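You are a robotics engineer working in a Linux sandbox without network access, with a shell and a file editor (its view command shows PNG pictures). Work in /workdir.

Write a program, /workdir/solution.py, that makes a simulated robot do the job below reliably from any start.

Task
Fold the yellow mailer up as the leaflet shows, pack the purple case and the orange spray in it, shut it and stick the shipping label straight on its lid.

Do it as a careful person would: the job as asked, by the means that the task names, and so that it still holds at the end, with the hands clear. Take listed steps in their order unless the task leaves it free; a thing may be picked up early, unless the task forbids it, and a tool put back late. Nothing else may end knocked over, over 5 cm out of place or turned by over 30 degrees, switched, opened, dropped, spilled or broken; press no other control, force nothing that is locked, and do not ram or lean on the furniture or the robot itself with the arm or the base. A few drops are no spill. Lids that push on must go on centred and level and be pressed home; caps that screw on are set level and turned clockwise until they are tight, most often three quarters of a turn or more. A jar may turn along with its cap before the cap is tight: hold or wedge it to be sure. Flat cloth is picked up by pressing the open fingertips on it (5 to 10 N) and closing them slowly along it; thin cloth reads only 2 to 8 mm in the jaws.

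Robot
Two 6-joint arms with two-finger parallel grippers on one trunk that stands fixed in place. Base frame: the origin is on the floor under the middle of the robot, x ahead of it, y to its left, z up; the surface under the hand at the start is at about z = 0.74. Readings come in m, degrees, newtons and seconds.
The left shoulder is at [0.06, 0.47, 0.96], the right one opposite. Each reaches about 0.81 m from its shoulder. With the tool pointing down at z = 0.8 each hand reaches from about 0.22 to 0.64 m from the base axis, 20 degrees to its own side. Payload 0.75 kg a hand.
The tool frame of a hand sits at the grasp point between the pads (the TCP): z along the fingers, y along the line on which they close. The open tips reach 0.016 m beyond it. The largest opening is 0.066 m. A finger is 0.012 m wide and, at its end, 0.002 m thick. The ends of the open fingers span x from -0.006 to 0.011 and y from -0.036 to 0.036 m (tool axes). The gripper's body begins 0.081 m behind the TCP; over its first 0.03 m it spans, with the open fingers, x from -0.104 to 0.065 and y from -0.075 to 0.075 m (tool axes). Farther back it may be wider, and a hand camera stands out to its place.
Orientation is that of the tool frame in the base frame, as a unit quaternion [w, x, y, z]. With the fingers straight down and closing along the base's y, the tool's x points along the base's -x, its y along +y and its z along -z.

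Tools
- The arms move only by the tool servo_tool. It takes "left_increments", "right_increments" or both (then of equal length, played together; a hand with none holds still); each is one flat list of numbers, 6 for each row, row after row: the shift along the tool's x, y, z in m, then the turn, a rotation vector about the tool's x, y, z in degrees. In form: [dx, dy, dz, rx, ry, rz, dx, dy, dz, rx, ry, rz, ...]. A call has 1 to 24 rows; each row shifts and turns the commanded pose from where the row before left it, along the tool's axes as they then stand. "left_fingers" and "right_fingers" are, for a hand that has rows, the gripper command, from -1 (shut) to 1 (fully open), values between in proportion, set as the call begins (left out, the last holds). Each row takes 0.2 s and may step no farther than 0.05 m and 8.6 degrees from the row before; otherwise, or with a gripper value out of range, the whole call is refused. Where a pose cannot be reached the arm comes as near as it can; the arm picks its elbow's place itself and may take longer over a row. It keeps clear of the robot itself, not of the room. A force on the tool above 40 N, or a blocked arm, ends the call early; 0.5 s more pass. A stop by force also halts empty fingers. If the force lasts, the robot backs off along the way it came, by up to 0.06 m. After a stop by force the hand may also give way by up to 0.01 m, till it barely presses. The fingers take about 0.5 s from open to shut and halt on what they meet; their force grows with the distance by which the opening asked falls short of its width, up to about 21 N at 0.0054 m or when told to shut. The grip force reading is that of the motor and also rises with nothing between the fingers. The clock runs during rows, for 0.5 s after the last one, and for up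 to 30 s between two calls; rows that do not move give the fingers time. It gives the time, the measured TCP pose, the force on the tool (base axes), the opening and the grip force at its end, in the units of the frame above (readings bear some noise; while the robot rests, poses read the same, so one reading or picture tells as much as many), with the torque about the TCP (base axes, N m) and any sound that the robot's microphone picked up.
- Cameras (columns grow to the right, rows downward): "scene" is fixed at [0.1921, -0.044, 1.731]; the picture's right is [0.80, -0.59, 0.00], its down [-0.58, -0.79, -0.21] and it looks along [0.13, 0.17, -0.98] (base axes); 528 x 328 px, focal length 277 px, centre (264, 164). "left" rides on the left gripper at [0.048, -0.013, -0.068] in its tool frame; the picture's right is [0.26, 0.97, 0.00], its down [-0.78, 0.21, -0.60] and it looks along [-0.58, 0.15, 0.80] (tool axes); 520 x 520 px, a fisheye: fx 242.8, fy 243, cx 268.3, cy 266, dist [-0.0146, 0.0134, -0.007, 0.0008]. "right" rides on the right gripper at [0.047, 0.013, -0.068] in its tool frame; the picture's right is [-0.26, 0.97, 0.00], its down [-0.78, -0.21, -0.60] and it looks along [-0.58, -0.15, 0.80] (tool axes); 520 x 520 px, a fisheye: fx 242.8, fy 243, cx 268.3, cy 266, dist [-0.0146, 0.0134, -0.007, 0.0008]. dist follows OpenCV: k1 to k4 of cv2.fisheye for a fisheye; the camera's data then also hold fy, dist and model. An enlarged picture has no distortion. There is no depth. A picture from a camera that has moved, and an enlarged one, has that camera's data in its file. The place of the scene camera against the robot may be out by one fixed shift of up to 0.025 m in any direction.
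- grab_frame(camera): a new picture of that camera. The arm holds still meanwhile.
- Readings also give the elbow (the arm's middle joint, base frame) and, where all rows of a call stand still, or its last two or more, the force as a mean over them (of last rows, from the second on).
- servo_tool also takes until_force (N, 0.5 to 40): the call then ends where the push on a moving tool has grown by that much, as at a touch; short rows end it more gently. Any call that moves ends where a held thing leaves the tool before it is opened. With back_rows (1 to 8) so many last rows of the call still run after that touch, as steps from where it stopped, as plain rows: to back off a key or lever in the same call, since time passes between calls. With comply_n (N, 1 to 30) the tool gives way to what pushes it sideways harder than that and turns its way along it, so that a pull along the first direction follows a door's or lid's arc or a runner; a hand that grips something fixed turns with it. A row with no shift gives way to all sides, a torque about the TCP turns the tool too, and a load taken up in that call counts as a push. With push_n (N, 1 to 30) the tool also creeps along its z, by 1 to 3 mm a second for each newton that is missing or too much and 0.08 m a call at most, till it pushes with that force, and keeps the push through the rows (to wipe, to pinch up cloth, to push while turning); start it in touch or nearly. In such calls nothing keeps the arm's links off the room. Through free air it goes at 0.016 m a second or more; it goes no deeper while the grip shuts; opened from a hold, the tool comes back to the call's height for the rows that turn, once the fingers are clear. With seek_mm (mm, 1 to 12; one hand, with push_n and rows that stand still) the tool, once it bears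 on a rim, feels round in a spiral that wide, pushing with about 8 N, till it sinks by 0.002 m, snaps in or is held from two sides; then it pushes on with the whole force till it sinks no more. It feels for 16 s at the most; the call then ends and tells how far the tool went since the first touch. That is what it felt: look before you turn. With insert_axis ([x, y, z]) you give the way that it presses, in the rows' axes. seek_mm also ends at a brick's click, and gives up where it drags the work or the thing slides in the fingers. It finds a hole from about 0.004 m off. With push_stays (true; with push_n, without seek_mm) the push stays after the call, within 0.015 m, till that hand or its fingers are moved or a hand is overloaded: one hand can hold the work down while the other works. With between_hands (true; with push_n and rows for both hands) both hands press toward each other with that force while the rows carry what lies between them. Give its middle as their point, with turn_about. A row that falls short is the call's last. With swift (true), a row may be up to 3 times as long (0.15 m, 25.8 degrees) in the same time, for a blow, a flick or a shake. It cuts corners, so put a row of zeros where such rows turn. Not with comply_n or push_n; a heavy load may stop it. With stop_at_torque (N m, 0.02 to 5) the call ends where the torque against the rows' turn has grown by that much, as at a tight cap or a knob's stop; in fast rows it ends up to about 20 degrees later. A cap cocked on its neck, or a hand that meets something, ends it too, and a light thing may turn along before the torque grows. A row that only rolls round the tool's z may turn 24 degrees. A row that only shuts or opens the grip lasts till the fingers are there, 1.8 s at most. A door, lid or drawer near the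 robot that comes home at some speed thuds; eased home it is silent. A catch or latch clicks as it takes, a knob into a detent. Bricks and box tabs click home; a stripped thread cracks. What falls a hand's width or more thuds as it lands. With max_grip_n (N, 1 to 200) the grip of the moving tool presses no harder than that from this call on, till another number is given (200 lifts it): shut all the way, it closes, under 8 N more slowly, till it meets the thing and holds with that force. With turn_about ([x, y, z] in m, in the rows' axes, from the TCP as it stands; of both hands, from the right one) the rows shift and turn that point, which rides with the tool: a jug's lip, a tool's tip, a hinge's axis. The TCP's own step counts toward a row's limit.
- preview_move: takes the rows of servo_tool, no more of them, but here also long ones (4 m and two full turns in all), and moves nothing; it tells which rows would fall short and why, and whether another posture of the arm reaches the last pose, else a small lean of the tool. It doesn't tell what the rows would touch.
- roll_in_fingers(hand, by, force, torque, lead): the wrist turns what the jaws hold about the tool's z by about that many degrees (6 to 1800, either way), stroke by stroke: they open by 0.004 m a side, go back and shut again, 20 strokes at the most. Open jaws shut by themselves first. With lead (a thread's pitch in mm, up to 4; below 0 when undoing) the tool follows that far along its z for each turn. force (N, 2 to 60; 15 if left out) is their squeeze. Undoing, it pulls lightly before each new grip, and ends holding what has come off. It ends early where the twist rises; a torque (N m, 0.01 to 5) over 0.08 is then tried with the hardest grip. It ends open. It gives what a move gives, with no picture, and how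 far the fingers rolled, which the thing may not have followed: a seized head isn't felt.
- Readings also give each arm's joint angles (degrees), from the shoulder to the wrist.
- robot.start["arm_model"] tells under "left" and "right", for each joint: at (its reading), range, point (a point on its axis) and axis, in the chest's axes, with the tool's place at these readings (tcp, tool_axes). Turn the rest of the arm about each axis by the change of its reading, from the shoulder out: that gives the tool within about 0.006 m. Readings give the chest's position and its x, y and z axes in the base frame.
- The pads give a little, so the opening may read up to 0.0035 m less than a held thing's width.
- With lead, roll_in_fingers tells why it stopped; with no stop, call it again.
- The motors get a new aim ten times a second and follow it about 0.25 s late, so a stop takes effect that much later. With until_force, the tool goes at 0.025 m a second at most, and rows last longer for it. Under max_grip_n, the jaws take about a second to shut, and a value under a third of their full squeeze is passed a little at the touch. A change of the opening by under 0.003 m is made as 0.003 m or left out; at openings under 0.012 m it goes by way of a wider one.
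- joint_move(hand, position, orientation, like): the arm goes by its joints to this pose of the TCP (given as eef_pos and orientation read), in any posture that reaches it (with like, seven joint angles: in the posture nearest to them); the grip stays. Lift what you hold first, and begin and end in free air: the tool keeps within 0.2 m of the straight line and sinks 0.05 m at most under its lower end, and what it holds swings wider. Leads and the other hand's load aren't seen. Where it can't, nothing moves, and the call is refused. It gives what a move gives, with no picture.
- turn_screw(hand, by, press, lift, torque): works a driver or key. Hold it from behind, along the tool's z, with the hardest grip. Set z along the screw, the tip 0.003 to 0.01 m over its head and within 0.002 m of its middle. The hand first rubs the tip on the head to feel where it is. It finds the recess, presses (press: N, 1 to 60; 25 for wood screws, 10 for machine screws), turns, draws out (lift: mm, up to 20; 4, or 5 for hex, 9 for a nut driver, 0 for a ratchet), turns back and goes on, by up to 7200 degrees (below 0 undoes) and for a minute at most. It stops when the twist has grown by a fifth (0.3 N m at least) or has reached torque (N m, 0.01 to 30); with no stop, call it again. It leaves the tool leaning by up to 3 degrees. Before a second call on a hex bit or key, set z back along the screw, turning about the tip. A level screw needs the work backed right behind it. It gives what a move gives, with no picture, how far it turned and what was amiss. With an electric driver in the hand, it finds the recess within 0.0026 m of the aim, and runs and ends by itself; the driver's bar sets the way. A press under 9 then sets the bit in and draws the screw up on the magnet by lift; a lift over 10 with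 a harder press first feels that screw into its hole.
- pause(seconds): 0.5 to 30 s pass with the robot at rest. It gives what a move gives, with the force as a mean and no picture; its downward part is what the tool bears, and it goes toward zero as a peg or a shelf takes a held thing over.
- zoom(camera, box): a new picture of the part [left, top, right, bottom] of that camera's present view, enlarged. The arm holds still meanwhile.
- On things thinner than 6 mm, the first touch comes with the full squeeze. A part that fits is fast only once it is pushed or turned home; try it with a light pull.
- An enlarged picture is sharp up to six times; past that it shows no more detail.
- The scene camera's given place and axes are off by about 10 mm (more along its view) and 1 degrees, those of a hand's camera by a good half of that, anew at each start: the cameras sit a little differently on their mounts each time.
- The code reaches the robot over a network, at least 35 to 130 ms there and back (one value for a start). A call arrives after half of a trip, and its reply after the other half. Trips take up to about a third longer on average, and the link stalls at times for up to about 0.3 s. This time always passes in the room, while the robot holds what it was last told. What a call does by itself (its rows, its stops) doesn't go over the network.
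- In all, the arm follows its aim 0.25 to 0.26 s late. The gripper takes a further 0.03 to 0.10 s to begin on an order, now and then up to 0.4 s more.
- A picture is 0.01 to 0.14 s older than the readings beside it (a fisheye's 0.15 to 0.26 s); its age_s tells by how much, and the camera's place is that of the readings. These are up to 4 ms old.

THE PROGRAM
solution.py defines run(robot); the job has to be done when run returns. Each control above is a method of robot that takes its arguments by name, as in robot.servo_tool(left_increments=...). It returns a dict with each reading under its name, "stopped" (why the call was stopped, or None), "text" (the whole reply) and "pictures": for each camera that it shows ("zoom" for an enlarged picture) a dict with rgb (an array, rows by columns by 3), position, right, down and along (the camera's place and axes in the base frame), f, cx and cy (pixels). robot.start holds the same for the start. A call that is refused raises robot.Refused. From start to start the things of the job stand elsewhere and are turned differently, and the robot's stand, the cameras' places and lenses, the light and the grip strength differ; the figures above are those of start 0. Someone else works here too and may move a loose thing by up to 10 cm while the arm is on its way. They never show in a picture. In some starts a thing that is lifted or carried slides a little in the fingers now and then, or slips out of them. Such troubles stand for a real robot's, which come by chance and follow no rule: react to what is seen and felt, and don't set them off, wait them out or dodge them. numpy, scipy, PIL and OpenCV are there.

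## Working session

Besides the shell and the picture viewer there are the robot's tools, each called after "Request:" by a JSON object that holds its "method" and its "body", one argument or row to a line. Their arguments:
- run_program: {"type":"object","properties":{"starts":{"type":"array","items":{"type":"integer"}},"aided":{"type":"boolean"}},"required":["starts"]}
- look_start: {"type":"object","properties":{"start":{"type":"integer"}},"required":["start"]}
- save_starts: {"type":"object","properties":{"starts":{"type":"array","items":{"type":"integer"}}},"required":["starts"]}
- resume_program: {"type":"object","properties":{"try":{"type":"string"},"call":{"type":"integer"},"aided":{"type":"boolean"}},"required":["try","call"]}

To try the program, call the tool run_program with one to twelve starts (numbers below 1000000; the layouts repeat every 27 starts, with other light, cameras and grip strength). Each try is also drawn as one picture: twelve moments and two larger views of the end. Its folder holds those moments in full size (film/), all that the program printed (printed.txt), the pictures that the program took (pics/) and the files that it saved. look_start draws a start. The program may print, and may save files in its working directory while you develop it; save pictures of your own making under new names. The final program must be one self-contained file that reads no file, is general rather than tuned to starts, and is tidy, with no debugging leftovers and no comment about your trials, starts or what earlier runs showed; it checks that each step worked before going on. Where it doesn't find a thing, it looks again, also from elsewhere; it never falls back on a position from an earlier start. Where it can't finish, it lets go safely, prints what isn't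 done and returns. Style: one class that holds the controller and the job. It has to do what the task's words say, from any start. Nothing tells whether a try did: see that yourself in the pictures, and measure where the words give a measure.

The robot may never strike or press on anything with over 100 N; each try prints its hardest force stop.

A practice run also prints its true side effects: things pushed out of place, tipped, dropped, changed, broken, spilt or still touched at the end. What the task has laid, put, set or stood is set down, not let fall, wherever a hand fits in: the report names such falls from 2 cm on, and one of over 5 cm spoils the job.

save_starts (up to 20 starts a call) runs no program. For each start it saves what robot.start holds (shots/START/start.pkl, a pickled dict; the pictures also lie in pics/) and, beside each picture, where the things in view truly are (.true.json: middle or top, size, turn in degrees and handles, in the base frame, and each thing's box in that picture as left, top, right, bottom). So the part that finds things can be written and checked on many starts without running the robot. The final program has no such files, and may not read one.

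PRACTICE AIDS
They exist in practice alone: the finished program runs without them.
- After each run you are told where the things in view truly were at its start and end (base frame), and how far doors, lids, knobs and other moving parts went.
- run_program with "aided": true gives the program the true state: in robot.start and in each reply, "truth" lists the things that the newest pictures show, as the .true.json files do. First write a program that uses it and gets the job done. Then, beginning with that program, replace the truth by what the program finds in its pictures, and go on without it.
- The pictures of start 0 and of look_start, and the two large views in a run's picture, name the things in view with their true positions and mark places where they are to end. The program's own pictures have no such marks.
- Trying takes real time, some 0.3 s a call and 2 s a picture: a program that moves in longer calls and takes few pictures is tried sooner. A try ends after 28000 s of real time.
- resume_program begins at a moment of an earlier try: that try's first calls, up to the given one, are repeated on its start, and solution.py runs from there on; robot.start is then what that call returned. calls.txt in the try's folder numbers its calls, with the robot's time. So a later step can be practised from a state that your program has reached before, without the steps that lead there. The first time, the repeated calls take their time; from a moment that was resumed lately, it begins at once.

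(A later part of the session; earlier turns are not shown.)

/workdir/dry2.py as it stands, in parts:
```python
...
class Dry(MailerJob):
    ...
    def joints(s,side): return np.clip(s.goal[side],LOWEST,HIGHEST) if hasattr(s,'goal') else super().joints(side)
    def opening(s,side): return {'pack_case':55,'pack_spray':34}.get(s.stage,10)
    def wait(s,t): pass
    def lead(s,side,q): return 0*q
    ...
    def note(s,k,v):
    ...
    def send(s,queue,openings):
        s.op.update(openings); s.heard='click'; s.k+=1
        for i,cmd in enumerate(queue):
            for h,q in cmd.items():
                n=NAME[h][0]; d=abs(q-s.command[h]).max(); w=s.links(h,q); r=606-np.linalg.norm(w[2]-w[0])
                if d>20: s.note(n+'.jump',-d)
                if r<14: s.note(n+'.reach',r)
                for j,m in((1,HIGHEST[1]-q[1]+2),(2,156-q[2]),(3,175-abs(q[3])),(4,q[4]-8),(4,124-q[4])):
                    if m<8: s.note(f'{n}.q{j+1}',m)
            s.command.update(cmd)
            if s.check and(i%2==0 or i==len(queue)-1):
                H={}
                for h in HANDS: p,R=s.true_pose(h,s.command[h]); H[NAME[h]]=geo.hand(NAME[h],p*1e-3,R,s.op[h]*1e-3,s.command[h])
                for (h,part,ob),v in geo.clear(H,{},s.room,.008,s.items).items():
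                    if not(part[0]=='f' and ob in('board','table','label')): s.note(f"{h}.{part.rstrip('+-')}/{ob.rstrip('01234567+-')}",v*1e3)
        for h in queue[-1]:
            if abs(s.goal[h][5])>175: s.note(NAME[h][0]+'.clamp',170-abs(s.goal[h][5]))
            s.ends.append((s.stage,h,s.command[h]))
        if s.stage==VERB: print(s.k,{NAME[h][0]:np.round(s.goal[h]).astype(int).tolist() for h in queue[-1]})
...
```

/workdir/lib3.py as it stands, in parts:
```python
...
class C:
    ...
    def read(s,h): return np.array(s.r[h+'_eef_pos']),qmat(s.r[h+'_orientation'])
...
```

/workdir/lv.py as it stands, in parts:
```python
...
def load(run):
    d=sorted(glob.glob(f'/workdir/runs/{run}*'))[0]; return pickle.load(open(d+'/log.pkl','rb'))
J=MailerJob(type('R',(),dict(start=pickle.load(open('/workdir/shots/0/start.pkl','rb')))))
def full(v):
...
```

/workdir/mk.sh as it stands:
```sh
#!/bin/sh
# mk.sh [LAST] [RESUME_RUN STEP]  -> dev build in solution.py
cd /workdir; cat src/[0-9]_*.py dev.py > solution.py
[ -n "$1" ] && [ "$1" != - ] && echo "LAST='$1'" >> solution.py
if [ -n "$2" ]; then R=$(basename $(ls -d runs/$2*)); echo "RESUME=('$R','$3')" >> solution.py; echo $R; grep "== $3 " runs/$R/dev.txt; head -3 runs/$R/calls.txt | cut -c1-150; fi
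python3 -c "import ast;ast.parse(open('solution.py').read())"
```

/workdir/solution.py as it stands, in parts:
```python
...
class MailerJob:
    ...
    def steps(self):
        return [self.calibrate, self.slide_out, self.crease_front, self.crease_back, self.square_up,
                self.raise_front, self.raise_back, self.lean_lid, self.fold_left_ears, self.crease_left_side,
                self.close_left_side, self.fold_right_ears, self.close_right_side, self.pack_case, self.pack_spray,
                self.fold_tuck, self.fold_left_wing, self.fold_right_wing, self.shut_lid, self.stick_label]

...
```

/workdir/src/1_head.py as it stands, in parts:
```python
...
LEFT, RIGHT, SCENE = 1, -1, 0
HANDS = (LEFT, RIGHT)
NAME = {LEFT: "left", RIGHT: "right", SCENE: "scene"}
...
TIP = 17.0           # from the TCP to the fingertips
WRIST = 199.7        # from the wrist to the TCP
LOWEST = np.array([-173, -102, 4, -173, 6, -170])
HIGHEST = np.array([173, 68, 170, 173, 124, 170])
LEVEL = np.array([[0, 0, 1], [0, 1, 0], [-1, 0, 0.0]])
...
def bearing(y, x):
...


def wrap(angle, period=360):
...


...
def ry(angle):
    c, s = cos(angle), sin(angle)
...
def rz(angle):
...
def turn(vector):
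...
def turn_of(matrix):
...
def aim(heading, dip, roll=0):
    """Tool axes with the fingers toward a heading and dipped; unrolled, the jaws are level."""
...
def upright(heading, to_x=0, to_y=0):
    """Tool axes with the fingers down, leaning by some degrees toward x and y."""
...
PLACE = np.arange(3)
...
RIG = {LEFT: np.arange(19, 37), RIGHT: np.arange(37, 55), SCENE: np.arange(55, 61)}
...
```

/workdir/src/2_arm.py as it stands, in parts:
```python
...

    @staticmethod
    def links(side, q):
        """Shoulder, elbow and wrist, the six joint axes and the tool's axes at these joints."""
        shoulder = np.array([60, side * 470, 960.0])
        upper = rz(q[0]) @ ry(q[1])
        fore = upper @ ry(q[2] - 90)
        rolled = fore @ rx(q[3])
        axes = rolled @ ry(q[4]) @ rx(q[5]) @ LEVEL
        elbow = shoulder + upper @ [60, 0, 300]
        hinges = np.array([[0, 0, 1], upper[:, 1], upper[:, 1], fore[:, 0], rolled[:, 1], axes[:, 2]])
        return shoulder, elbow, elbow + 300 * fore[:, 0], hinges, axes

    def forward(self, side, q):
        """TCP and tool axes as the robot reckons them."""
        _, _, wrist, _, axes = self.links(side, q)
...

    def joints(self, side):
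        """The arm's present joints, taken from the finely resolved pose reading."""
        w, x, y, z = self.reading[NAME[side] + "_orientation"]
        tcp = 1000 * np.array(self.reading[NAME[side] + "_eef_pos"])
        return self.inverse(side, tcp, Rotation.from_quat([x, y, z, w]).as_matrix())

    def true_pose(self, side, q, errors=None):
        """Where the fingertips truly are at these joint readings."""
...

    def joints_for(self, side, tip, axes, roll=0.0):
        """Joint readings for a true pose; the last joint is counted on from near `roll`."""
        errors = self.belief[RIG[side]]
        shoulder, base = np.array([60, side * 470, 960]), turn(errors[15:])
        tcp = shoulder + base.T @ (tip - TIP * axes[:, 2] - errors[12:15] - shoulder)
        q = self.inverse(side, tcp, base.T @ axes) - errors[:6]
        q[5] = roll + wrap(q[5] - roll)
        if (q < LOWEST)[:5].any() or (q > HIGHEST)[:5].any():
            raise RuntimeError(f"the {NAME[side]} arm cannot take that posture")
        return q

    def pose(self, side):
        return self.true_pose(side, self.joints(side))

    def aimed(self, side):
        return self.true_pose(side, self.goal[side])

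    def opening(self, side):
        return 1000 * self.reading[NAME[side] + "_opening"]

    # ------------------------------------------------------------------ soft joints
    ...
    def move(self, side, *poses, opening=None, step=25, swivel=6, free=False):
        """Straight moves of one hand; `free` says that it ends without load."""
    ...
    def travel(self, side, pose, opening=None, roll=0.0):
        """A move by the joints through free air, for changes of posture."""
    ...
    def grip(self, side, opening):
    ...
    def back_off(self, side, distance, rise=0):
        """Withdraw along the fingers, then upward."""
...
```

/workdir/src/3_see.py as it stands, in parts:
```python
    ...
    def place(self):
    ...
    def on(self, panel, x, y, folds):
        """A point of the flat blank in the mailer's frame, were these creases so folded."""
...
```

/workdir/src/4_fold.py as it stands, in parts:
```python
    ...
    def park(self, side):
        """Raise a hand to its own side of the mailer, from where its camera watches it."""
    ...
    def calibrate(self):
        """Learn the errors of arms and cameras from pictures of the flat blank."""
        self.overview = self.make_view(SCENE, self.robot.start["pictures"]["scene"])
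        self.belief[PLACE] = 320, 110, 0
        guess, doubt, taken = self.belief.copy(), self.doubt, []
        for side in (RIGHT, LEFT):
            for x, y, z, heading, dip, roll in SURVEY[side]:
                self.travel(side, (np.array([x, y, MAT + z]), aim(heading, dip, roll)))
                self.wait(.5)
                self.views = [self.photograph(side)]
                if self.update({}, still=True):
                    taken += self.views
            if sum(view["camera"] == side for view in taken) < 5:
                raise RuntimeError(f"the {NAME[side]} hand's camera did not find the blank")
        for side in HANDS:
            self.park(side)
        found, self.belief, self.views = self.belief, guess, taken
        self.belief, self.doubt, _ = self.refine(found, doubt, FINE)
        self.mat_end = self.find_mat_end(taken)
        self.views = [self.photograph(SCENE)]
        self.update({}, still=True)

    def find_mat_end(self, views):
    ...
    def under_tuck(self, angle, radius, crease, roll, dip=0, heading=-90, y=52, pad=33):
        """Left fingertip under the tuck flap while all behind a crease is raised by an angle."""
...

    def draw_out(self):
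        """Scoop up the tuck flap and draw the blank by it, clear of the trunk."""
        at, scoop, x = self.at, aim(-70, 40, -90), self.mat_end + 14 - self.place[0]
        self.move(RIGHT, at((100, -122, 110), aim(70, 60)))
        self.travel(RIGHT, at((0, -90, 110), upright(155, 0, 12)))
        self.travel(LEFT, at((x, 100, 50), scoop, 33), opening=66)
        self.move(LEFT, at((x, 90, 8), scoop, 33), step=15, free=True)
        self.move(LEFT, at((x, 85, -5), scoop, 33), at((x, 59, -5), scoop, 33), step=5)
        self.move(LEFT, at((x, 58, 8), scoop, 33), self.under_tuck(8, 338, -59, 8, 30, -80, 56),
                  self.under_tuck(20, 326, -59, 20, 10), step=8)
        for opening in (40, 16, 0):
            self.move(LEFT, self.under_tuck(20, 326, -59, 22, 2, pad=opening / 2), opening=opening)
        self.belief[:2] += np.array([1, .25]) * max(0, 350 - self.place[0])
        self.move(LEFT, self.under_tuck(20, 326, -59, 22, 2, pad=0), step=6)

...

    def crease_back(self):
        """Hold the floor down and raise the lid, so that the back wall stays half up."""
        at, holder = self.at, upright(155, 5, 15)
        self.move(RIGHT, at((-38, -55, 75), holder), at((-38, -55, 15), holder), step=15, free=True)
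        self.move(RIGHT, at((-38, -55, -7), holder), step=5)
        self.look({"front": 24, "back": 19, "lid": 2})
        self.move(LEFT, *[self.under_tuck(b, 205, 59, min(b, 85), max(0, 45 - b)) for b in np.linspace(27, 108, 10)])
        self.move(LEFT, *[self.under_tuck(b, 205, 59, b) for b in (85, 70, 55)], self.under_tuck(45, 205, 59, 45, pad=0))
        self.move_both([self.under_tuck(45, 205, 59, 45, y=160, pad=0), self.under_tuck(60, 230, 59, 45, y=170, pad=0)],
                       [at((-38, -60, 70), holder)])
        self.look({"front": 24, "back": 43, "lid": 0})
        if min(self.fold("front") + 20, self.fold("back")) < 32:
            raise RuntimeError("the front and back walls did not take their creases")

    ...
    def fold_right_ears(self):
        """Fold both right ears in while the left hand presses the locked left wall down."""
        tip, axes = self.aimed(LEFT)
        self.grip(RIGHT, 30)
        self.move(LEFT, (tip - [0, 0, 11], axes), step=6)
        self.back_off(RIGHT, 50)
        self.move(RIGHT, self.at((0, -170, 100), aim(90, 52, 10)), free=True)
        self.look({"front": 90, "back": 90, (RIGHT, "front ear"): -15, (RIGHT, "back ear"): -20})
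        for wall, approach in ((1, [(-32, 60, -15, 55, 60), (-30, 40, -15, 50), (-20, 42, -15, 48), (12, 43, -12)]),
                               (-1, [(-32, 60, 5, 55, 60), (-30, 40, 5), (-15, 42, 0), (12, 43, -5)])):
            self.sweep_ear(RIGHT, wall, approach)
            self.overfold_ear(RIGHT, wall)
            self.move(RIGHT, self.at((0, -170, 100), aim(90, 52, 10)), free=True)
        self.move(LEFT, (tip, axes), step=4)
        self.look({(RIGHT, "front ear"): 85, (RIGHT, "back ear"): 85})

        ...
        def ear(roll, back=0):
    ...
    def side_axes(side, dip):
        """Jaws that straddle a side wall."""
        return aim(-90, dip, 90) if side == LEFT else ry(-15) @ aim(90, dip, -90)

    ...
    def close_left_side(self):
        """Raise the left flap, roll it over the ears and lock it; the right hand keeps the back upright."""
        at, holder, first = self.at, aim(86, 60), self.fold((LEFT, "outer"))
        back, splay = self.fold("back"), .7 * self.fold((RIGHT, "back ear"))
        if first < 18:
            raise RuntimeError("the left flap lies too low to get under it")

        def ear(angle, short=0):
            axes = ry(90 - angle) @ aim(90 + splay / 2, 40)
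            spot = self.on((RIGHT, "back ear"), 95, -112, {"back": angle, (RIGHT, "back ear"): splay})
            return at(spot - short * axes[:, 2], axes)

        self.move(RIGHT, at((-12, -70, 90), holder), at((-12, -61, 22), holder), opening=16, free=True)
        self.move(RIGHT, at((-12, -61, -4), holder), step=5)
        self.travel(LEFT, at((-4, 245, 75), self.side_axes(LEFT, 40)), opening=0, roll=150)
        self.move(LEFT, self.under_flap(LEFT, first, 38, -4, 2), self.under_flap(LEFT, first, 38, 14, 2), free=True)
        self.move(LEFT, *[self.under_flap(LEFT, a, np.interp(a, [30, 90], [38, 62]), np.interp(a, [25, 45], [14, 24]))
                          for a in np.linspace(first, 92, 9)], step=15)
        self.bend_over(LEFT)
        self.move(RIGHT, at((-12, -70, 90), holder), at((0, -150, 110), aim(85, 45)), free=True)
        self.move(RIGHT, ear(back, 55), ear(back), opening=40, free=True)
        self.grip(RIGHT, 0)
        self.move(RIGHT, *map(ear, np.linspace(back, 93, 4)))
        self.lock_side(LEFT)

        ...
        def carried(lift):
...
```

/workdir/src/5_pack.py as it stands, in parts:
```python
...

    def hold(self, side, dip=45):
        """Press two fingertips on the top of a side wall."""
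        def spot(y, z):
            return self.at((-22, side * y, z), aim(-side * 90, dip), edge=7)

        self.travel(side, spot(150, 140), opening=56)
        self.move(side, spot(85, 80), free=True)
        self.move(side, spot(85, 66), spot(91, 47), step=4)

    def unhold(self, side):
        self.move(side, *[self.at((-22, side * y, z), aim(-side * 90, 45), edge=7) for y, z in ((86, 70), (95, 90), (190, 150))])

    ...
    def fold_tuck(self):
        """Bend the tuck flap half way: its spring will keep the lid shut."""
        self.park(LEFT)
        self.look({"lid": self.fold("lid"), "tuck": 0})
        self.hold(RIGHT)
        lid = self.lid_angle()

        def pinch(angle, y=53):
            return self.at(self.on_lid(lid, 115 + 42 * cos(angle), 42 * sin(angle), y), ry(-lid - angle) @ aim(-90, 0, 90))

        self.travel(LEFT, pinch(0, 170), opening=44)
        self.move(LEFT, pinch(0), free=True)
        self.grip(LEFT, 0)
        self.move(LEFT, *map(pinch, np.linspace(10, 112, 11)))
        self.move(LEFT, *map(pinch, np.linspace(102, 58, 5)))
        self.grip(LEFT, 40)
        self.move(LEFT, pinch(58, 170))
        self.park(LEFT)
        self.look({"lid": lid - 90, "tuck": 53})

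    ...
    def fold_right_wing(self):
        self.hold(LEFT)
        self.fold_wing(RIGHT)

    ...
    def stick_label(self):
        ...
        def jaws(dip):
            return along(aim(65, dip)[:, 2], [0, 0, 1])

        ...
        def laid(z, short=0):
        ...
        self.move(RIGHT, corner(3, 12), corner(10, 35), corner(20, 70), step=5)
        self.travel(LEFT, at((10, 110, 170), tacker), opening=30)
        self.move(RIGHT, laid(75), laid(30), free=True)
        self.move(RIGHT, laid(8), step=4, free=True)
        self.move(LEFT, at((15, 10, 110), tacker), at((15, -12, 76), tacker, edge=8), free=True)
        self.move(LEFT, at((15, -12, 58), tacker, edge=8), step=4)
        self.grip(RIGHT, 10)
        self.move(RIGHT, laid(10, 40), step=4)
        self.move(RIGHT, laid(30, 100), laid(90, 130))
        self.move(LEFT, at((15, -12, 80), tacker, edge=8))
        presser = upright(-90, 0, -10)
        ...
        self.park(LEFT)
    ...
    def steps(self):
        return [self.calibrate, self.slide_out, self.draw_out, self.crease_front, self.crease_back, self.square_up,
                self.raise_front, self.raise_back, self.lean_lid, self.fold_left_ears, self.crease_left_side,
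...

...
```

```bash
cd /workdir && python3 - <<'EOF'
import pickle
m=pickle.load(open('shots/0/start.pkl','rb'))['arm_model']['right']
print([j['range'] for j in m['joints']] if 'joints' in m else m.keys())
p='src/4_fold.py'; s=open(p).read()
a=s.index('    def draw_out'); b=s.index('    def crease_back')
s=s[:a]+'''    def scoop_tuck(self):
        """Get the lower left finger under the overhanging tuck flap and lift it."""
        at, scoop, x = self.at, aim(-52, 42, -90), self.mat_end + 15 - self.place[0]
        self.travel(LEFT, at((x, 100, 50), scoop, 33), opening=66)
        self.move(LEFT, at((x, 90, 8), scoop, 33), step=15, free=True)
        self.move(LEFT, at((x, 85, -5), scoop, 33), at((x, 59, -5), scoop, 33), step=5)
        self.move(LEFT, at((x, 58, 8), scoop, 33), self.under_tuck(8, 338, -59, 8, 36, -60, 56),
                  self.under_tuck(20, 326, -59, 20, 22, -72), step=8)

    def draw_out(self):
        """Draw the blank by its tuck flap away from the trunk."""
        for opening in (66, 40, 16, 0):
            self.move(LEFT, self.under_tuck(22, 330, -59, 24, 2, y=56, pad=opening / 2), opening=opening)
        self.belief[:2] += np.array([1, .25]) * (350 - self.place[0])
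        self.move(LEFT, self.under_tuck(22, 330, -59, 24, 2, y=56, pad=0), step=6)

    def crease_front(self):
        """Hold the front wall down and raise the rest, so that the wall springs up afterwards."""
        at, holder, cramped = self.at, upright(155, -3, 17), self.place[0] < 338

        def raised(angle):
            return self.under_tuck(angle, 322, -59, angle + 5, max(0, 40 - angle), min(-80, -60 - .75 * angle) if angle < 40 else -90)

        self.move(RIGHT, at((100, -122, 110), aim(70, 60)))
        self.travel(RIGHT, at((-20, -70, 110), holder))
        if cramped:
            self.scoop_tuck()
            self.draw_out()
        self.move(RIGHT, at((-98, -55, 70), holder), at((-98, -55, 22), holder), free=True)
        self.move(RIGHT, at((-98, -55, -7), holder), step=4)
        if cramped:
            for opening in (20, 44, 66):
                self.move(LEFT, self.under_tuck(22, 330, -59, 24, 2, y=56, pad=opening / 2), opening=opening)
        else:
            self.scoop_tuck()
        self.move(LEFT, *map(raised, np.linspace(30, 80, 8)))
        self.wait(6)
        self.move(LEFT, *map(raised, (70, 60, 50, 40)))
        self.move(RIGHT, at((-100, -55, 40), holder), at((-100, -70, 110), holder))
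        self.move(LEFT, raised(30), raised(20), self.under_tuck(13, 322, -59, 18, 30, -70, 56))

'''+s[b:]
s=s.replace("max(0, 40 - angle), min(-80, -60 - .75 * angle) if angle < 40 else -90)","max(0, 40 - angle), max(-90, -50 - angle))")
s=s.replace("upright(155, 5, 15)","upright(155, 5, 17)")
open(p,'w').write(s)
p='src/5_pack.py'; s=open(p).read()
s=s.replace("self.slide_out, self.draw_out, self.crease_front,","self.slide_out, self.crease_front,")
open(p,'w').write(s)
EOF
python3 dry2.py 0 8 10 13 21 350,76 -l raise_back | grep -v feeder;  python3 dry2.py 8 -v crease_left_side -l crease_left_side | grep '^[0-9]';  python3 dry2.py 0 -v fold_right_ears -l fold_right_ears | grep '^[0-9]'
```

```text
dict_keys(['at', 'range', 'point', 'axis', 'slides', 'tcp', 'tool_axes'])
calibrate r.reach=10@1[13]
slide_out r.q2=6@5[10 8] r.q5=6@4[13 21]
crease_front r.mount/platform=3@4[0 8 13+] r.reach=14@2[8] l.q2=6@6[350,76 10 13] r.q2=7@13[21] FAIL the left arm cannot take that posture=0@7[350,76]
crease_back r.mount/platform=3@2[0 8 13+] r.reach=12@1[21] r.q2=3@2[21]
1 {'l': [-6, 23, 129, -60, 41, 135]}
2 {'l': [-6, 27, 128, -63, 40, 140]}
3 {'r': [53, 45, 99, 120, 37, -147]}
4 {'r': [53, 45, 99, 120, 37, -147]}
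5 {'r': [63, 53, 35, 18, 61, -34]}
6 {'r': [58, 37, 80, 50, 30, -70]}
7 {'l': [14, 11, 125, -40, 60, 129]}
8 {'r': [53, 45, 99, 120, 37, -147]}
9 {'r': [53, 45, 99, 120, 37, -147]}
10 {'r': [51, 30, 96, 60, 27, -82]}
1 {'r': [38, 42, 95, 89, 30, -121]}
2 {'l': [-44, 35, 97, 0, 47, 136]}
3 {'r': [34, 34, 103, 87, 32, -122]}
4 {'r': [37, 24, 106, 53, 38, -82]}
5 {'r': [33, 54, 67, 48, 56, -99]}
6 {'r': [44, 42, 91, 57, 27, -60]}
7 {'r': [51, 44, 87, 39, 15, 0]}
8 {'r': [38, 33, 100, 56, 36, -96]}
9 {'r': [37, 24, 106, 53, 38, -82]}
10 {'r': [49, 32, 113, 77, 27, -69]}
11 {'r': [45, 41, 94, 59, 35, -54]}
12 {'r': [47, 49, 76, 48, 50, -53]}
13 {'r': [41, 29, 107, 61, 32, -54]}
14 {'r': [37, 24, 106, 53, 38, -82]}
15 {'l': [-44, 34, 97, 0, 49, 136]}
```

```bash
cd /workdir && python3 - <<'EOF'
import pickle
m=pickle.load(open('shots/0/start.pkl','rb'))['arm_model']['right']; print(m['range'])
p='src/2_arm.py'; s=open(p).read()
a=s.index('    @staticmethod\n    def inverse'); b=s.index('    def joints(self, side)')
s=s[:a]+'''    @staticmethod
    def inverse(side, tcp, axes):
        """Joints for a TCP as the robot reckons it, the wrist always bent the same way."""
        x, y, z = tcp - WRIST * axes[:, 2] - [60, side * 470, 960]
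        upper, crook = np.hypot(60, 300), bearing(60, 300)
        span = min(np.linalg.norm([x, y, z]), upper + 299.99)
        lift = np.degrees(np.arccos((upper ** 2 + span ** 2 - 300 ** 2) / (2 * upper * span)))
        bend = np.degrees(np.arccos((span ** 2 - upper ** 2 - 300 ** 2) / (2 * upper * 300)))
        waist, shoulder, elbow = bearing(y, x), bearing(np.hypot(x, y), z) - lift - crook, bend + crook
        m = (rz(waist) @ ry(shoulder + elbow - 90)).T @ axes @ LEVEL.T
        return np.array([waist, shoulder, elbow, bearing(m[1, 0], -m[2, 0]),
                         bearing(np.hypot(m[1, 0], m[2, 0]), m[0, 0]), bearing(m[0, 1], m[0, 2])])

'''+s[b:]
a=s.index('    def joints_for'); b=s.index('    def pose(self, side)')
s=s[:a]+'''    def joints_for(self, side, tip, axes, roll=0.0):
        """Joint readings for a true pose, the last one counted on from near `roll`.

        Where the arm would have to stretch or stoop too far, the hand leans about its fingertips.
        """
        errors = self.belief[RIG[side]]
        shoulder, base = np.array([60, side * 470, 960]), turn(errors[15:])
        tip, axes = shoulder + base.T @ (tip - errors[12:15] - shoulder), base.T @ axes
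        for _ in range(40):
            q = self.inverse(side, tip - TIP * axes[:, 2], axes) - errors[:6]
            if q[1] < HIGHEST[1] and q[2] > LOWEST[2]:
                break
            lean = np.cross(shoulder + [0, 0, 150] - tip, axes[:, 2])
            axes = turn(.5 * lean / np.linalg.norm(lean)) @ axes
        q[5] = roll + wrap(q[5] - roll)
        if (q < LOWEST)[:5].any() or (q > HIGHEST)[:5].any():
            raise RuntimeError(f"the {NAME[side]} arm cannot take that posture")
        return q

'''+s[b:]
open(p,'w').write(s)
p='src/1_head.py'; s=open(p).read()
s=s.replace("LOWEST = np.array([-173, -102, 4, -173, 6, -170])","LOWEST = np.array([-173, -102, 28, -173, 6, -170])")
open(p,'w').write(s)
p='dry2.py'; s=open(p).read()
s=s.replace('''    def wait(s,t): pass''','''    def joints_for(s,side,tip,axes,roll=0.):
        q=super().joints_for(side,tip,axes,roll); a=np.linalg.norm(turn_of(s.true_pose(side,q)[1].T@axes))
        if a>.1 and -a<s.rep.get((s.stage,NAME[side][0]+'.lean'),(0,))[0]: s.rep[s.stage,NAME[side][0]+'.lean']=(-a,s.k+1)
        return q
    def wait(s,t): pass''').replace("                if r<14: s.note(n+'.reach',r)\n","").replace("(1,HIGHEST[1]-q[1]+2),","")
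open(p,'w').write(s)
EOF
python3 dry2.py 0 8 10 13 21 350,76 350,176
```

```text
[[-175.0, 175.0], [-104.0, 70.0], [0.0, 0.0], [2.0, 178.0], [-175.0, 175.0], [-105.0, 126.0], [-175.0, 175.0]]
slide_out r.q5=6@4[13 21] r.lean=-9@5[350,176]
crease_front r.mount/platform=3@4[8 0 13+] l.lean=-1@7[350,76] r.lean=-5@2[350,176]
crease_back r.mount/platform=3@2[0 8 21+] r.lean=-2@2[350,176]
raise_front r.body/feeder=2@3[350,176 10 0+] r.wrist/feeder=7@3[10 350,176 0+] l.cam/r mount=2@8[13 10 21+]
raise_back r.cam/board=7@2[350,176 0 13+] r.body/feeder=-1@2[13 21] r.wrist/feeder=4@2[21 13]
lean_lid r.cam/board=7@1[350,176 0 13+] r.body/feeder=-1@1[13 21] r.wrist/feeder=4@1[21 13]
fold_left_ears r.cam/board=7@1[350,176 0 13+] l.q3=-0@6[8 21 350,176+] r.body/feeder=-1@1[13 21] r.wrist/feeder=4@1[21 13] l.cam/spray=4@1[13 21]
crease_left_side r.cam/board=7@1[350,176 0 13+] r.jump=-28@10[21 8 350,176+] r.body/feeder=-1@1[13 21] r.wrist/feeder=4@1[21 13] r.cam/feeder=6@3[21 13] r.lean=-2@5[21 350,176]
close_left_side l.clamp=-72@4[21 8 13+] r.cam/feeder=4@12[0 350,76 10+]
fold_right_ears r.cam/feeder=1@3[0 8 350,176+] r.q5=7@7[0] r.lean=-5@5[350,176 21 8]
close_right_side r.clamp=-77@3[0 10 13+] l.rail/r rail=-2@15[350,76 8 350,176+] r.lean=-3@18[21]
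fold_left_wing l.jump=-20@4[21]
fold_right_wing r.lean=-13@7[21 8 350,176]
shut_lid r.lean=-4@5[21 8 350,176] r.rail/feeder=6@4[350,176 10]
stick_label r.q3=-2@3[13 21 0] r.q4=2@13[8 350,176 0+] l.f/r f=6@12[0 8 13+] r.wrist/platform=4@3[13 21] FAIL the right arm cannot take that posture=0@8[21]
```

```bash
cd /workdir && python3 - <<'EOF'
p='src/2_arm.py'; s=open(p).read()
s=s.replace('''            if q[1] < HIGHEST[1] and q[2] > LOWEST[2]:
                break
            lean = np.cross(shoulder + [0, 0, 150] - tip, axes[:, 2])
            axes = turn(.5 * lean / np.linalg.norm(lean)) @ axes
''','''            if q[1] < HIGHEST[1] and LOWEST[2] < q[2] < HIGHEST[2]:
                break
            lean = np.cross(shoulder + [0, 0, 150] - tip, axes[:, 2])
            axes = turn((.5 if q[2] < HIGHEST[2] else -.5) * lean / np.linalg.norm(lean)) @ axes
''').replace("would have to stretch or stoop too far","would have to stretch, stoop or fold too far")
open(p,'w').write(s)
p='src/1_head.py'; s=open(p).read()
s=s.replace("HIGHEST = np.array([173, 68, 170,","HIGHEST = np.array([173, 68, 154,")
open(p,'w').write(s)
p='src/4_fold.py'; s=open(p).read()
s=s.replace('''        self.back_off(RIGHT, 50)
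''','''        self.back_off(RIGHT, 5, 55)
''')
s=s.replace('''        def ear(angle, short=0):
            axes = ry(90 - angle) @ aim(90 + splay / 2, 40)
            spot = self.on((RIGHT, "back ear"), 95, -112, {"back": angle, (RIGHT, "back ear"): splay})
            return at(spot - short * axes[:, 2], axes)
''','''        def ear(angle, above=0):
            spot = self.on((RIGHT, "back ear"), 95 + above, -112, {"back": angle, (RIGHT, "back ear"): splay})
            return at(spot, ry(90 - angle) @ aim(90 + splay / 2, 42))
''').replace("ear(back, 55), ear(back)","ear(back, 45), ear(back)")
s=s.replace('''        for side in HANDS:
            self.grip(side, 28)
        for side in HANDS:
            self.back_off(side, 90)
        self.move(RIGHT, self.at((-20, -170, 170), aim(90, 60, -50)))
        for side in HANDS:
            self.park(side)
''','''        self.grip(RIGHT, 28)
        self.back_off(RIGHT, 90)
        self.move(RIGHT, self.at((-20, -200, 170), aim(90, 60, -50)))
        self.move(LEFT, carried(10))
        self.belief[PLACE] = 390, 90, 0
        self.move(LEFT, carried(10), carried(0), step=10)
        self.grip(LEFT, 28)
        self.back_off(LEFT, 90)
        for side in HANDS:
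            self.park(side)
''')
open(p,'w').write(s)
p='dry2.py'; s=open(p).read()
s=s.replace("(2,156-q[2]),","")
open(p,'w').write(s)
EOF
python3 dry2.py 0 8 10 13 21 350,76 350,176 | tail -n +7; for n in 0 21; do python3 dry2.py $n -v close_left_side -l close_left_side | grep "^[0-9].*'l'" | cut -d, -f4- | tr -d "}\n" ; echo; done; for n in 13 21 10; do python3 dry2.py $n -v stick_label | grep "^[0-9].*'r'" | tr -d "{}'r:\n" ; echo; done
```

```text
fold_left_ears r.cam/board=7@1[350,176 0 13+] l.lean=-3@6[8 21] r.body/feeder=-1@1[13 21] r.wrist/feeder=4@1[21 13] l.cam/spray=4@1[13 21]
crease_left_side r.cam/board=7@1[350,176 0 13+] r.jump=-28@10[21 8 350,176+] r.body/feeder=-1@1[13 21] r.wrist/feeder=4@1[21 13] r.cam/feeder=6@3[21 13] r.lean=-2@5[21 350,176]
close_left_side l.clamp=-72@4[21 8 13+]
fold_right_ears r.cam/feeder=2@6[0 350,176 10+] r.q5=7@7[0] r.lean=-5@5[350,176 21 8]
close_right_side r.clamp=-77@3[0 10 13+] l.rail/r rail=-2@15[350,76 8 350,176+] r.lean=-3@18[21]
fold_tuck r.cam/label=-0@4[21 8] r.cam/feeder=-10@4[21]
fold_left_wing r.cam/label=-0@1[21 8] r.cam/feeder=-10@1[21]
shut_lid r.rail/feeder=6@4[10 350,176]
stick_label r.q4=6@9[0 8 10+] l.f/r f=6@12[0 21 8+] r.lean=-6@3[13] r.wrist/platform=4@3[21] r.body/feeder=6@13[21]
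 -64, 58, 233] -75, 55, 240] -36, 42, 172] -25, 44, 158] -25, 43, 159] -26, 43, 161] -26, 42, 162] -25, 39, 160] -6, 47, 140] -3, 48, 138] -3, 48, 138] -3, 48, 138] 1, 51, 134] 1, 51, 134] 1, 51, 134] 2, 51, 134] 2, 51, 134] 0, 49, 136]
 -50, 68, 236] -58, 63, 242] -38, 47, 190] -29, 44, 176] -29, 44, 178] -30, 44, 180] -30, 44, 181] -30, 39, 179] -8, 40, 155] -4, 40, 151] -4, 40, 151] -4, 40, 151] 1, 42, 146] 1, 42, 146] 1, 42, 146] 3, 42, 145] 3, 42, 145] 0, 40, 148]
1  [42, 11, 97, -4, 63, 24]2  [4, 0, 154, 101, 59, -60]3  [-4, 38, 154, 110, 85, -100]4  [10, 37, 151, 126, 83, -96]5  [10, 37, 151, 126, 83, -96]6  [9, 16, 151, 121, 71, -79]8  [58, 38, 106, 168, 34, -83]9  [58, 41, 105, 169, 37, -83]12  [58, 41, 105, 169, 37, -83]13  [57, 35, 115, 169, 40, -84]14  [55, 6, 133, 161, 31, -77]
1  [42, 11, 97, -4, 63, 24]2  [34, 2, 149, 135, 41, -68]3  [29, 34, 151, 145, 82, -93]4  [36, 36, 144, 151, 78, -90]5  [36, 36, 144, 151, 78, -90]6  [33, 19, 144, 145, 64, -80]8  [58, 38, 106, 168, 34, -83]9  [58, 41, 105, 169, 37, -83]12  [58, 41, 105, 169, 37, -83]13  [57, 35, 115, 169, 40, -84]14  [55, 6, 133, 161, 31, -77]
1  [42, 11, 97, -4, 63, 24]2  [14, 11, 134, 108, 47, -53]3  [9, 34, 136, 122, 73, -82]4  [16, 38, 130, 128, 70, -80]5  [16, 38, 130, 128, 70, -80]6  [15, 25, 129, 122, 62, -67]8  [58, 38, 106, 168, 34, -83]9  [58, 41, 105, 169, 37, -83]12  [58, 41, 105, 169, 37, -83]13  [57, 35, 115, 169, 40, -84]14  [55, 6, 133, 161, 31, -77]
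```

```bash
cd /workdir && python3 - <<'EOF'
p='src/5_pack.py'; s=open(p).read()
s=s.replace("        self.hold(RIGHT)\n","        self.hold(RIGHT, 55)\n").replace("self.hold(LEFT)\n","self.hold(LEFT, 45)\n").replace("def hold(self, side, dip=45)","def hold(self, side, dip)")
s=s.replace('''        self.move(side, *[self.at((-22, side * y, z), aim(-side * 90, 45), edge=7) for y, z in ((86, 70), (95, 90), (190, 150))])''','''        axes = rz(-self.place[2]) @ self.aimed(side)[1]
        self.move(side, *[self.at((-22, side * y, z), axes, edge=7) for y, z in ((86, 70), (95, 90), (190, 150))])''')
s=s.replace("aim(65, dip)","aim(72, dip)").replace("laid(30, 100), laid(90, 130)","laid(45, 90), laid(90, 130)")
open(p,'w').write(s)
p='src/4_fold.py'; s=open(p).read()
s=s.replace("(-30, 40, -15, 50), (-20, 42, -15, 48), (12, 43, -12)]),","(-30, 40, -15, 55), (-20, 40, -15, 55), (12, 42, -12, 55)]),")
s=s.replace("return aim(-90, dip, 90) if side == LEFT else ry(-15) @ aim(90, dip, -90)","return ry(-15 if side == RIGHT else LY) @ aim(-side * 90, dip, side * 90)")
open(p,'w').write(s)
EOF
for v in 10 -10; do sed -i "s/else LY\|else -\?10) @ aim(-side/else $v) @ aim(-side/; s/)) @ aim(-side \* 90, dip, side/) @ aim(-side * 90, dip, side/" src/4_fold.py; sed -i 's/@ aim(-side) @ aim(-side/@ aim(-side/' src/4_fold.py; grep -n "side \* 90)$" src/4_fold.py;  python3 dry2.py 21 -v close_left_side -l close_left_side | grep "^[0-9].*'l'" | cut -d, -f4- | tr -d "}\n" ; echo; done
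```

```text
307:        return ry(-15 if side == RIGHT else 10) @ aim(-side * 90, dip, side * 90)
 -45, 73, 224] -52, 68, 229] -36, 58, 184] -29, 56, 174] -29, 56, 175] -29, 56, 176] -29, 56, 178] -29, 51, 176] -13, 52, 160] -9, 53, 157] -9, 53, 157] -9, 53, 157] -5, 54, 153] -5, 54, 153] -5, 54, 153] -4, 54, 153] -4, 54, 153] -6, 53, 155]
307:        return ry(-15 if side == RIGHT else -10) @ aim(-side * 90, dip, side * 90)
 -56, 64, 250] -65, 60, 257] -44, 35, 198] -30, 32, 179] -31, 31, 182] -32, 31, 184] -33, 31, 186] -33, 26, 184] 1, 27, 145] 7, 28, 139] 7, 28, 139] 7, 28, 139] 13, 30, 133] 13, 30, 133] 13, 30, 133] 15, 31, 131] 15, 31, 131] 12, 28, 135]
```

```bash
cd /workdir && sed -i 's/return ry(-15 if side == RIGHT else -10) @ aim/return ry(-15 if side == RIGHT else 0) @ aim/' src/4_fold.py && python3 dry2.py 0 8 10 13 21 | tail -n 7; sh mk.sh -
```

```text
close_left_side l.clamp=-72@4[21 8 13+]
fold_right_ears r.cam/feeder=8@6[10 8 0] r.q5=7@7[0] r.lean=-6@5[21 8]
close_right_side r.clamp=-77@3[0 10 13+] l.rail/r rail=-2@15[8 10 13+] r.lean=-3@18[21]
fold_tuck r.cam/feeder=8@4[21]
fold_left_wing r.cam/feeder=8@1[21]
shut_lid r.rail/feeder=6@4[10]
stick_label r.f/feeder=5@6[10 21 8+] l.f/r f=6@12[0 13 8+] l.mount/r f=6@23[0 8 10+] r.rail/feeder=5@9[21] r.body/feeder=6@9[21] r.rail/label=0@14[21]
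```

Request:
{"method": "run_program", "body": {
  "starts": [0],
  "aided": true
}}

```text
start 0: the program ran to its end; ended at 397 s after 185 calls; force stops 0; side effects: none; picture: runs/071_start0/film.png
truly, at the start (base frame, m): yellow mailer middle [0.3, 0.076, 0.749], turned -90.0 degrees; purple case middle [0.306, 0.376, 0.759], turned -174.0 degrees; yellow mailer inside top [0.304, 0.076, 0.751], turned -90.0 degrees; orange spray middle [0.539, 0.348, 0.765], turned -96.0 degrees; shipping label middle [0.41, -0.236, 0.823], turned -90.0 degrees; yellow mailer right back ear middle [0.389, -0.035, 0.749], turned to 0.0 degrees (shut 90.0, open 0.0); yellow mailer right outer wall middle [0.3, -0.044, 0.749], turned to 0.0 degrees (shut 90.0, open 0.0); yellow mailer right wall top middle [0.3, -0.079, 0.749], turned to -0.0 degrees (shut 90.0, open 0.0); yellow mailer right inner wall middle [0.3, -0.113, 0.749], turned to -0.0 degrees (shut 90.0, open 0.0); yellow mailer back wall middle [0.391, 0.076, 0.749], turned to -0.0 degrees (shut 90.0, open 0.0); packing board middle [0.392, 0.076, 0.744], turned -90.0 degrees; yellow mailer right lid wing middle [0.48, -0.024, 0.749], turned to 0.0 degrees (shut 90.0, open 0.0); yellow mailer right front ear middle [0.211, -0.035, 0.749], turned to -0.0 degrees (shut 90.0, open 0.0); yellow mailer lid middle [0.479, 0.076, 0.749], turned to 0.0 degrees (shut 90.0, open 0.0); yellow mailer front wall middle [0.21, 0.076, 0.749], turned to 0.0 degrees (shut 90.0, open 0.0); label feeder middle [0.453, -0.236, 0.785], turned -90.0 degrees
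truly, at the end (base frame, m): yellow mailer middle [0.37, 0.06, 0.751], turned -88.0 degrees; purple case middle [0.306, 0.376, 0.759], turned -174.0 degrees; yellow mailer inside top [0.374, 0.06, 0.752], turned -88.0 degrees; orange spray middle [0.54, 0.349, 0.765], turned -96.0 degrees; shipping label middle [0.41, -0.236, 0.823], turned -90.0 degrees; yellow mailer right front ear middle [0.307, -0.053, 0.781], turned to -8.4 degrees (shut 90.0, open 0.0); yellow mailer left inner wall middle [0.364, 0.246, 0.772], turned to 1.2 degrees (shut 90.0, open 0.0); yellow mailer right wall top middle [0.376, -0.095, 0.753], turned to 0.7 degrees (shut 90.0, open 0.0); yellow mailer right inner wall middle [0.377, -0.129, 0.754], turned to 0.0 degrees (shut 90.0, open 0.0); yellow mailer right outer wall middle [0.374, -0.06, 0.752], turned to 0.0 degrees (shut 90.0, open 0.0); yellow mailer left wall top middle [0.365, 0.214, 0.76], turned to 12.7 degrees (shut 90.0, open 0.0); yellow mailer right lid wing middle [0.488, -0.035, 0.856], turned to 0.0 degrees (shut 90.0, open 0.0); yellow mailer right back ear middle [0.455, -0.043, 0.777], turned to -34.4 degrees (shut 90.0, open 0.0); yellow mailer left outer wall middle [0.366, 0.18, 0.754], turned to 8.9 degrees (shut 90.0, open 0.0); yellow mailer left front ear middle [0.292, 0.166, 0.777], turned to -25.6 degrees (shut 90.0, open 0.0); yellow mailer front wall middle [0.307, 0.058, 0.781], turned to 81.5 degrees (shut 90.0, open 0.0)
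truly, parts that move: yellow mailer right back ear turns from 90 (shut) to 0 (open) degrees: 0 at the start, -66.2 to 0 on the way, -34.4 at the end; yellow mailer right outer wall turns from 90 (shut) to 0 (open) degrees: 0 at the start, -0.1 to 1.2 on the way, 0 at the end; yellow mailer right wall top turns from 90 (shut) to 0 (open) degrees: -0 at the start, -0 to 0.8 on the way, 0.7 at the end; yellow mailer right inner wall turns from 90 (shut) to 0 (open) degrees: -0 at the start, -0 to -0 on the way, 0 at the end; yellow mailer back wall turns from 90 (shut) to 0 (open) degrees: -0 at the start, -0 to 158.6 on the way, 75.1 at the end; yellow mailer right lid wing turns from 90 (shut) to 0 (open) degrees: 0 at the start, -0.1 to 0 on the way, 0 at the end; yellow mailer right front ear turns from 90 (shut) to 0 (open) degrees: -0 at the start, -49.8 to 0.8 on the way, -8.4 at the end; yellow mailer lid turns from 90 (shut) to 0 (open) degrees: 0 at the start, -54.4 to 10.4 on the way, -25.9 at the end
Stopped: the left flap lies too low to get under it. Not done: close left side, fold right ears, close right side, pack case, pack spray, fold tuck, fold left wing, fold right wing, shut lid, stick label
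```

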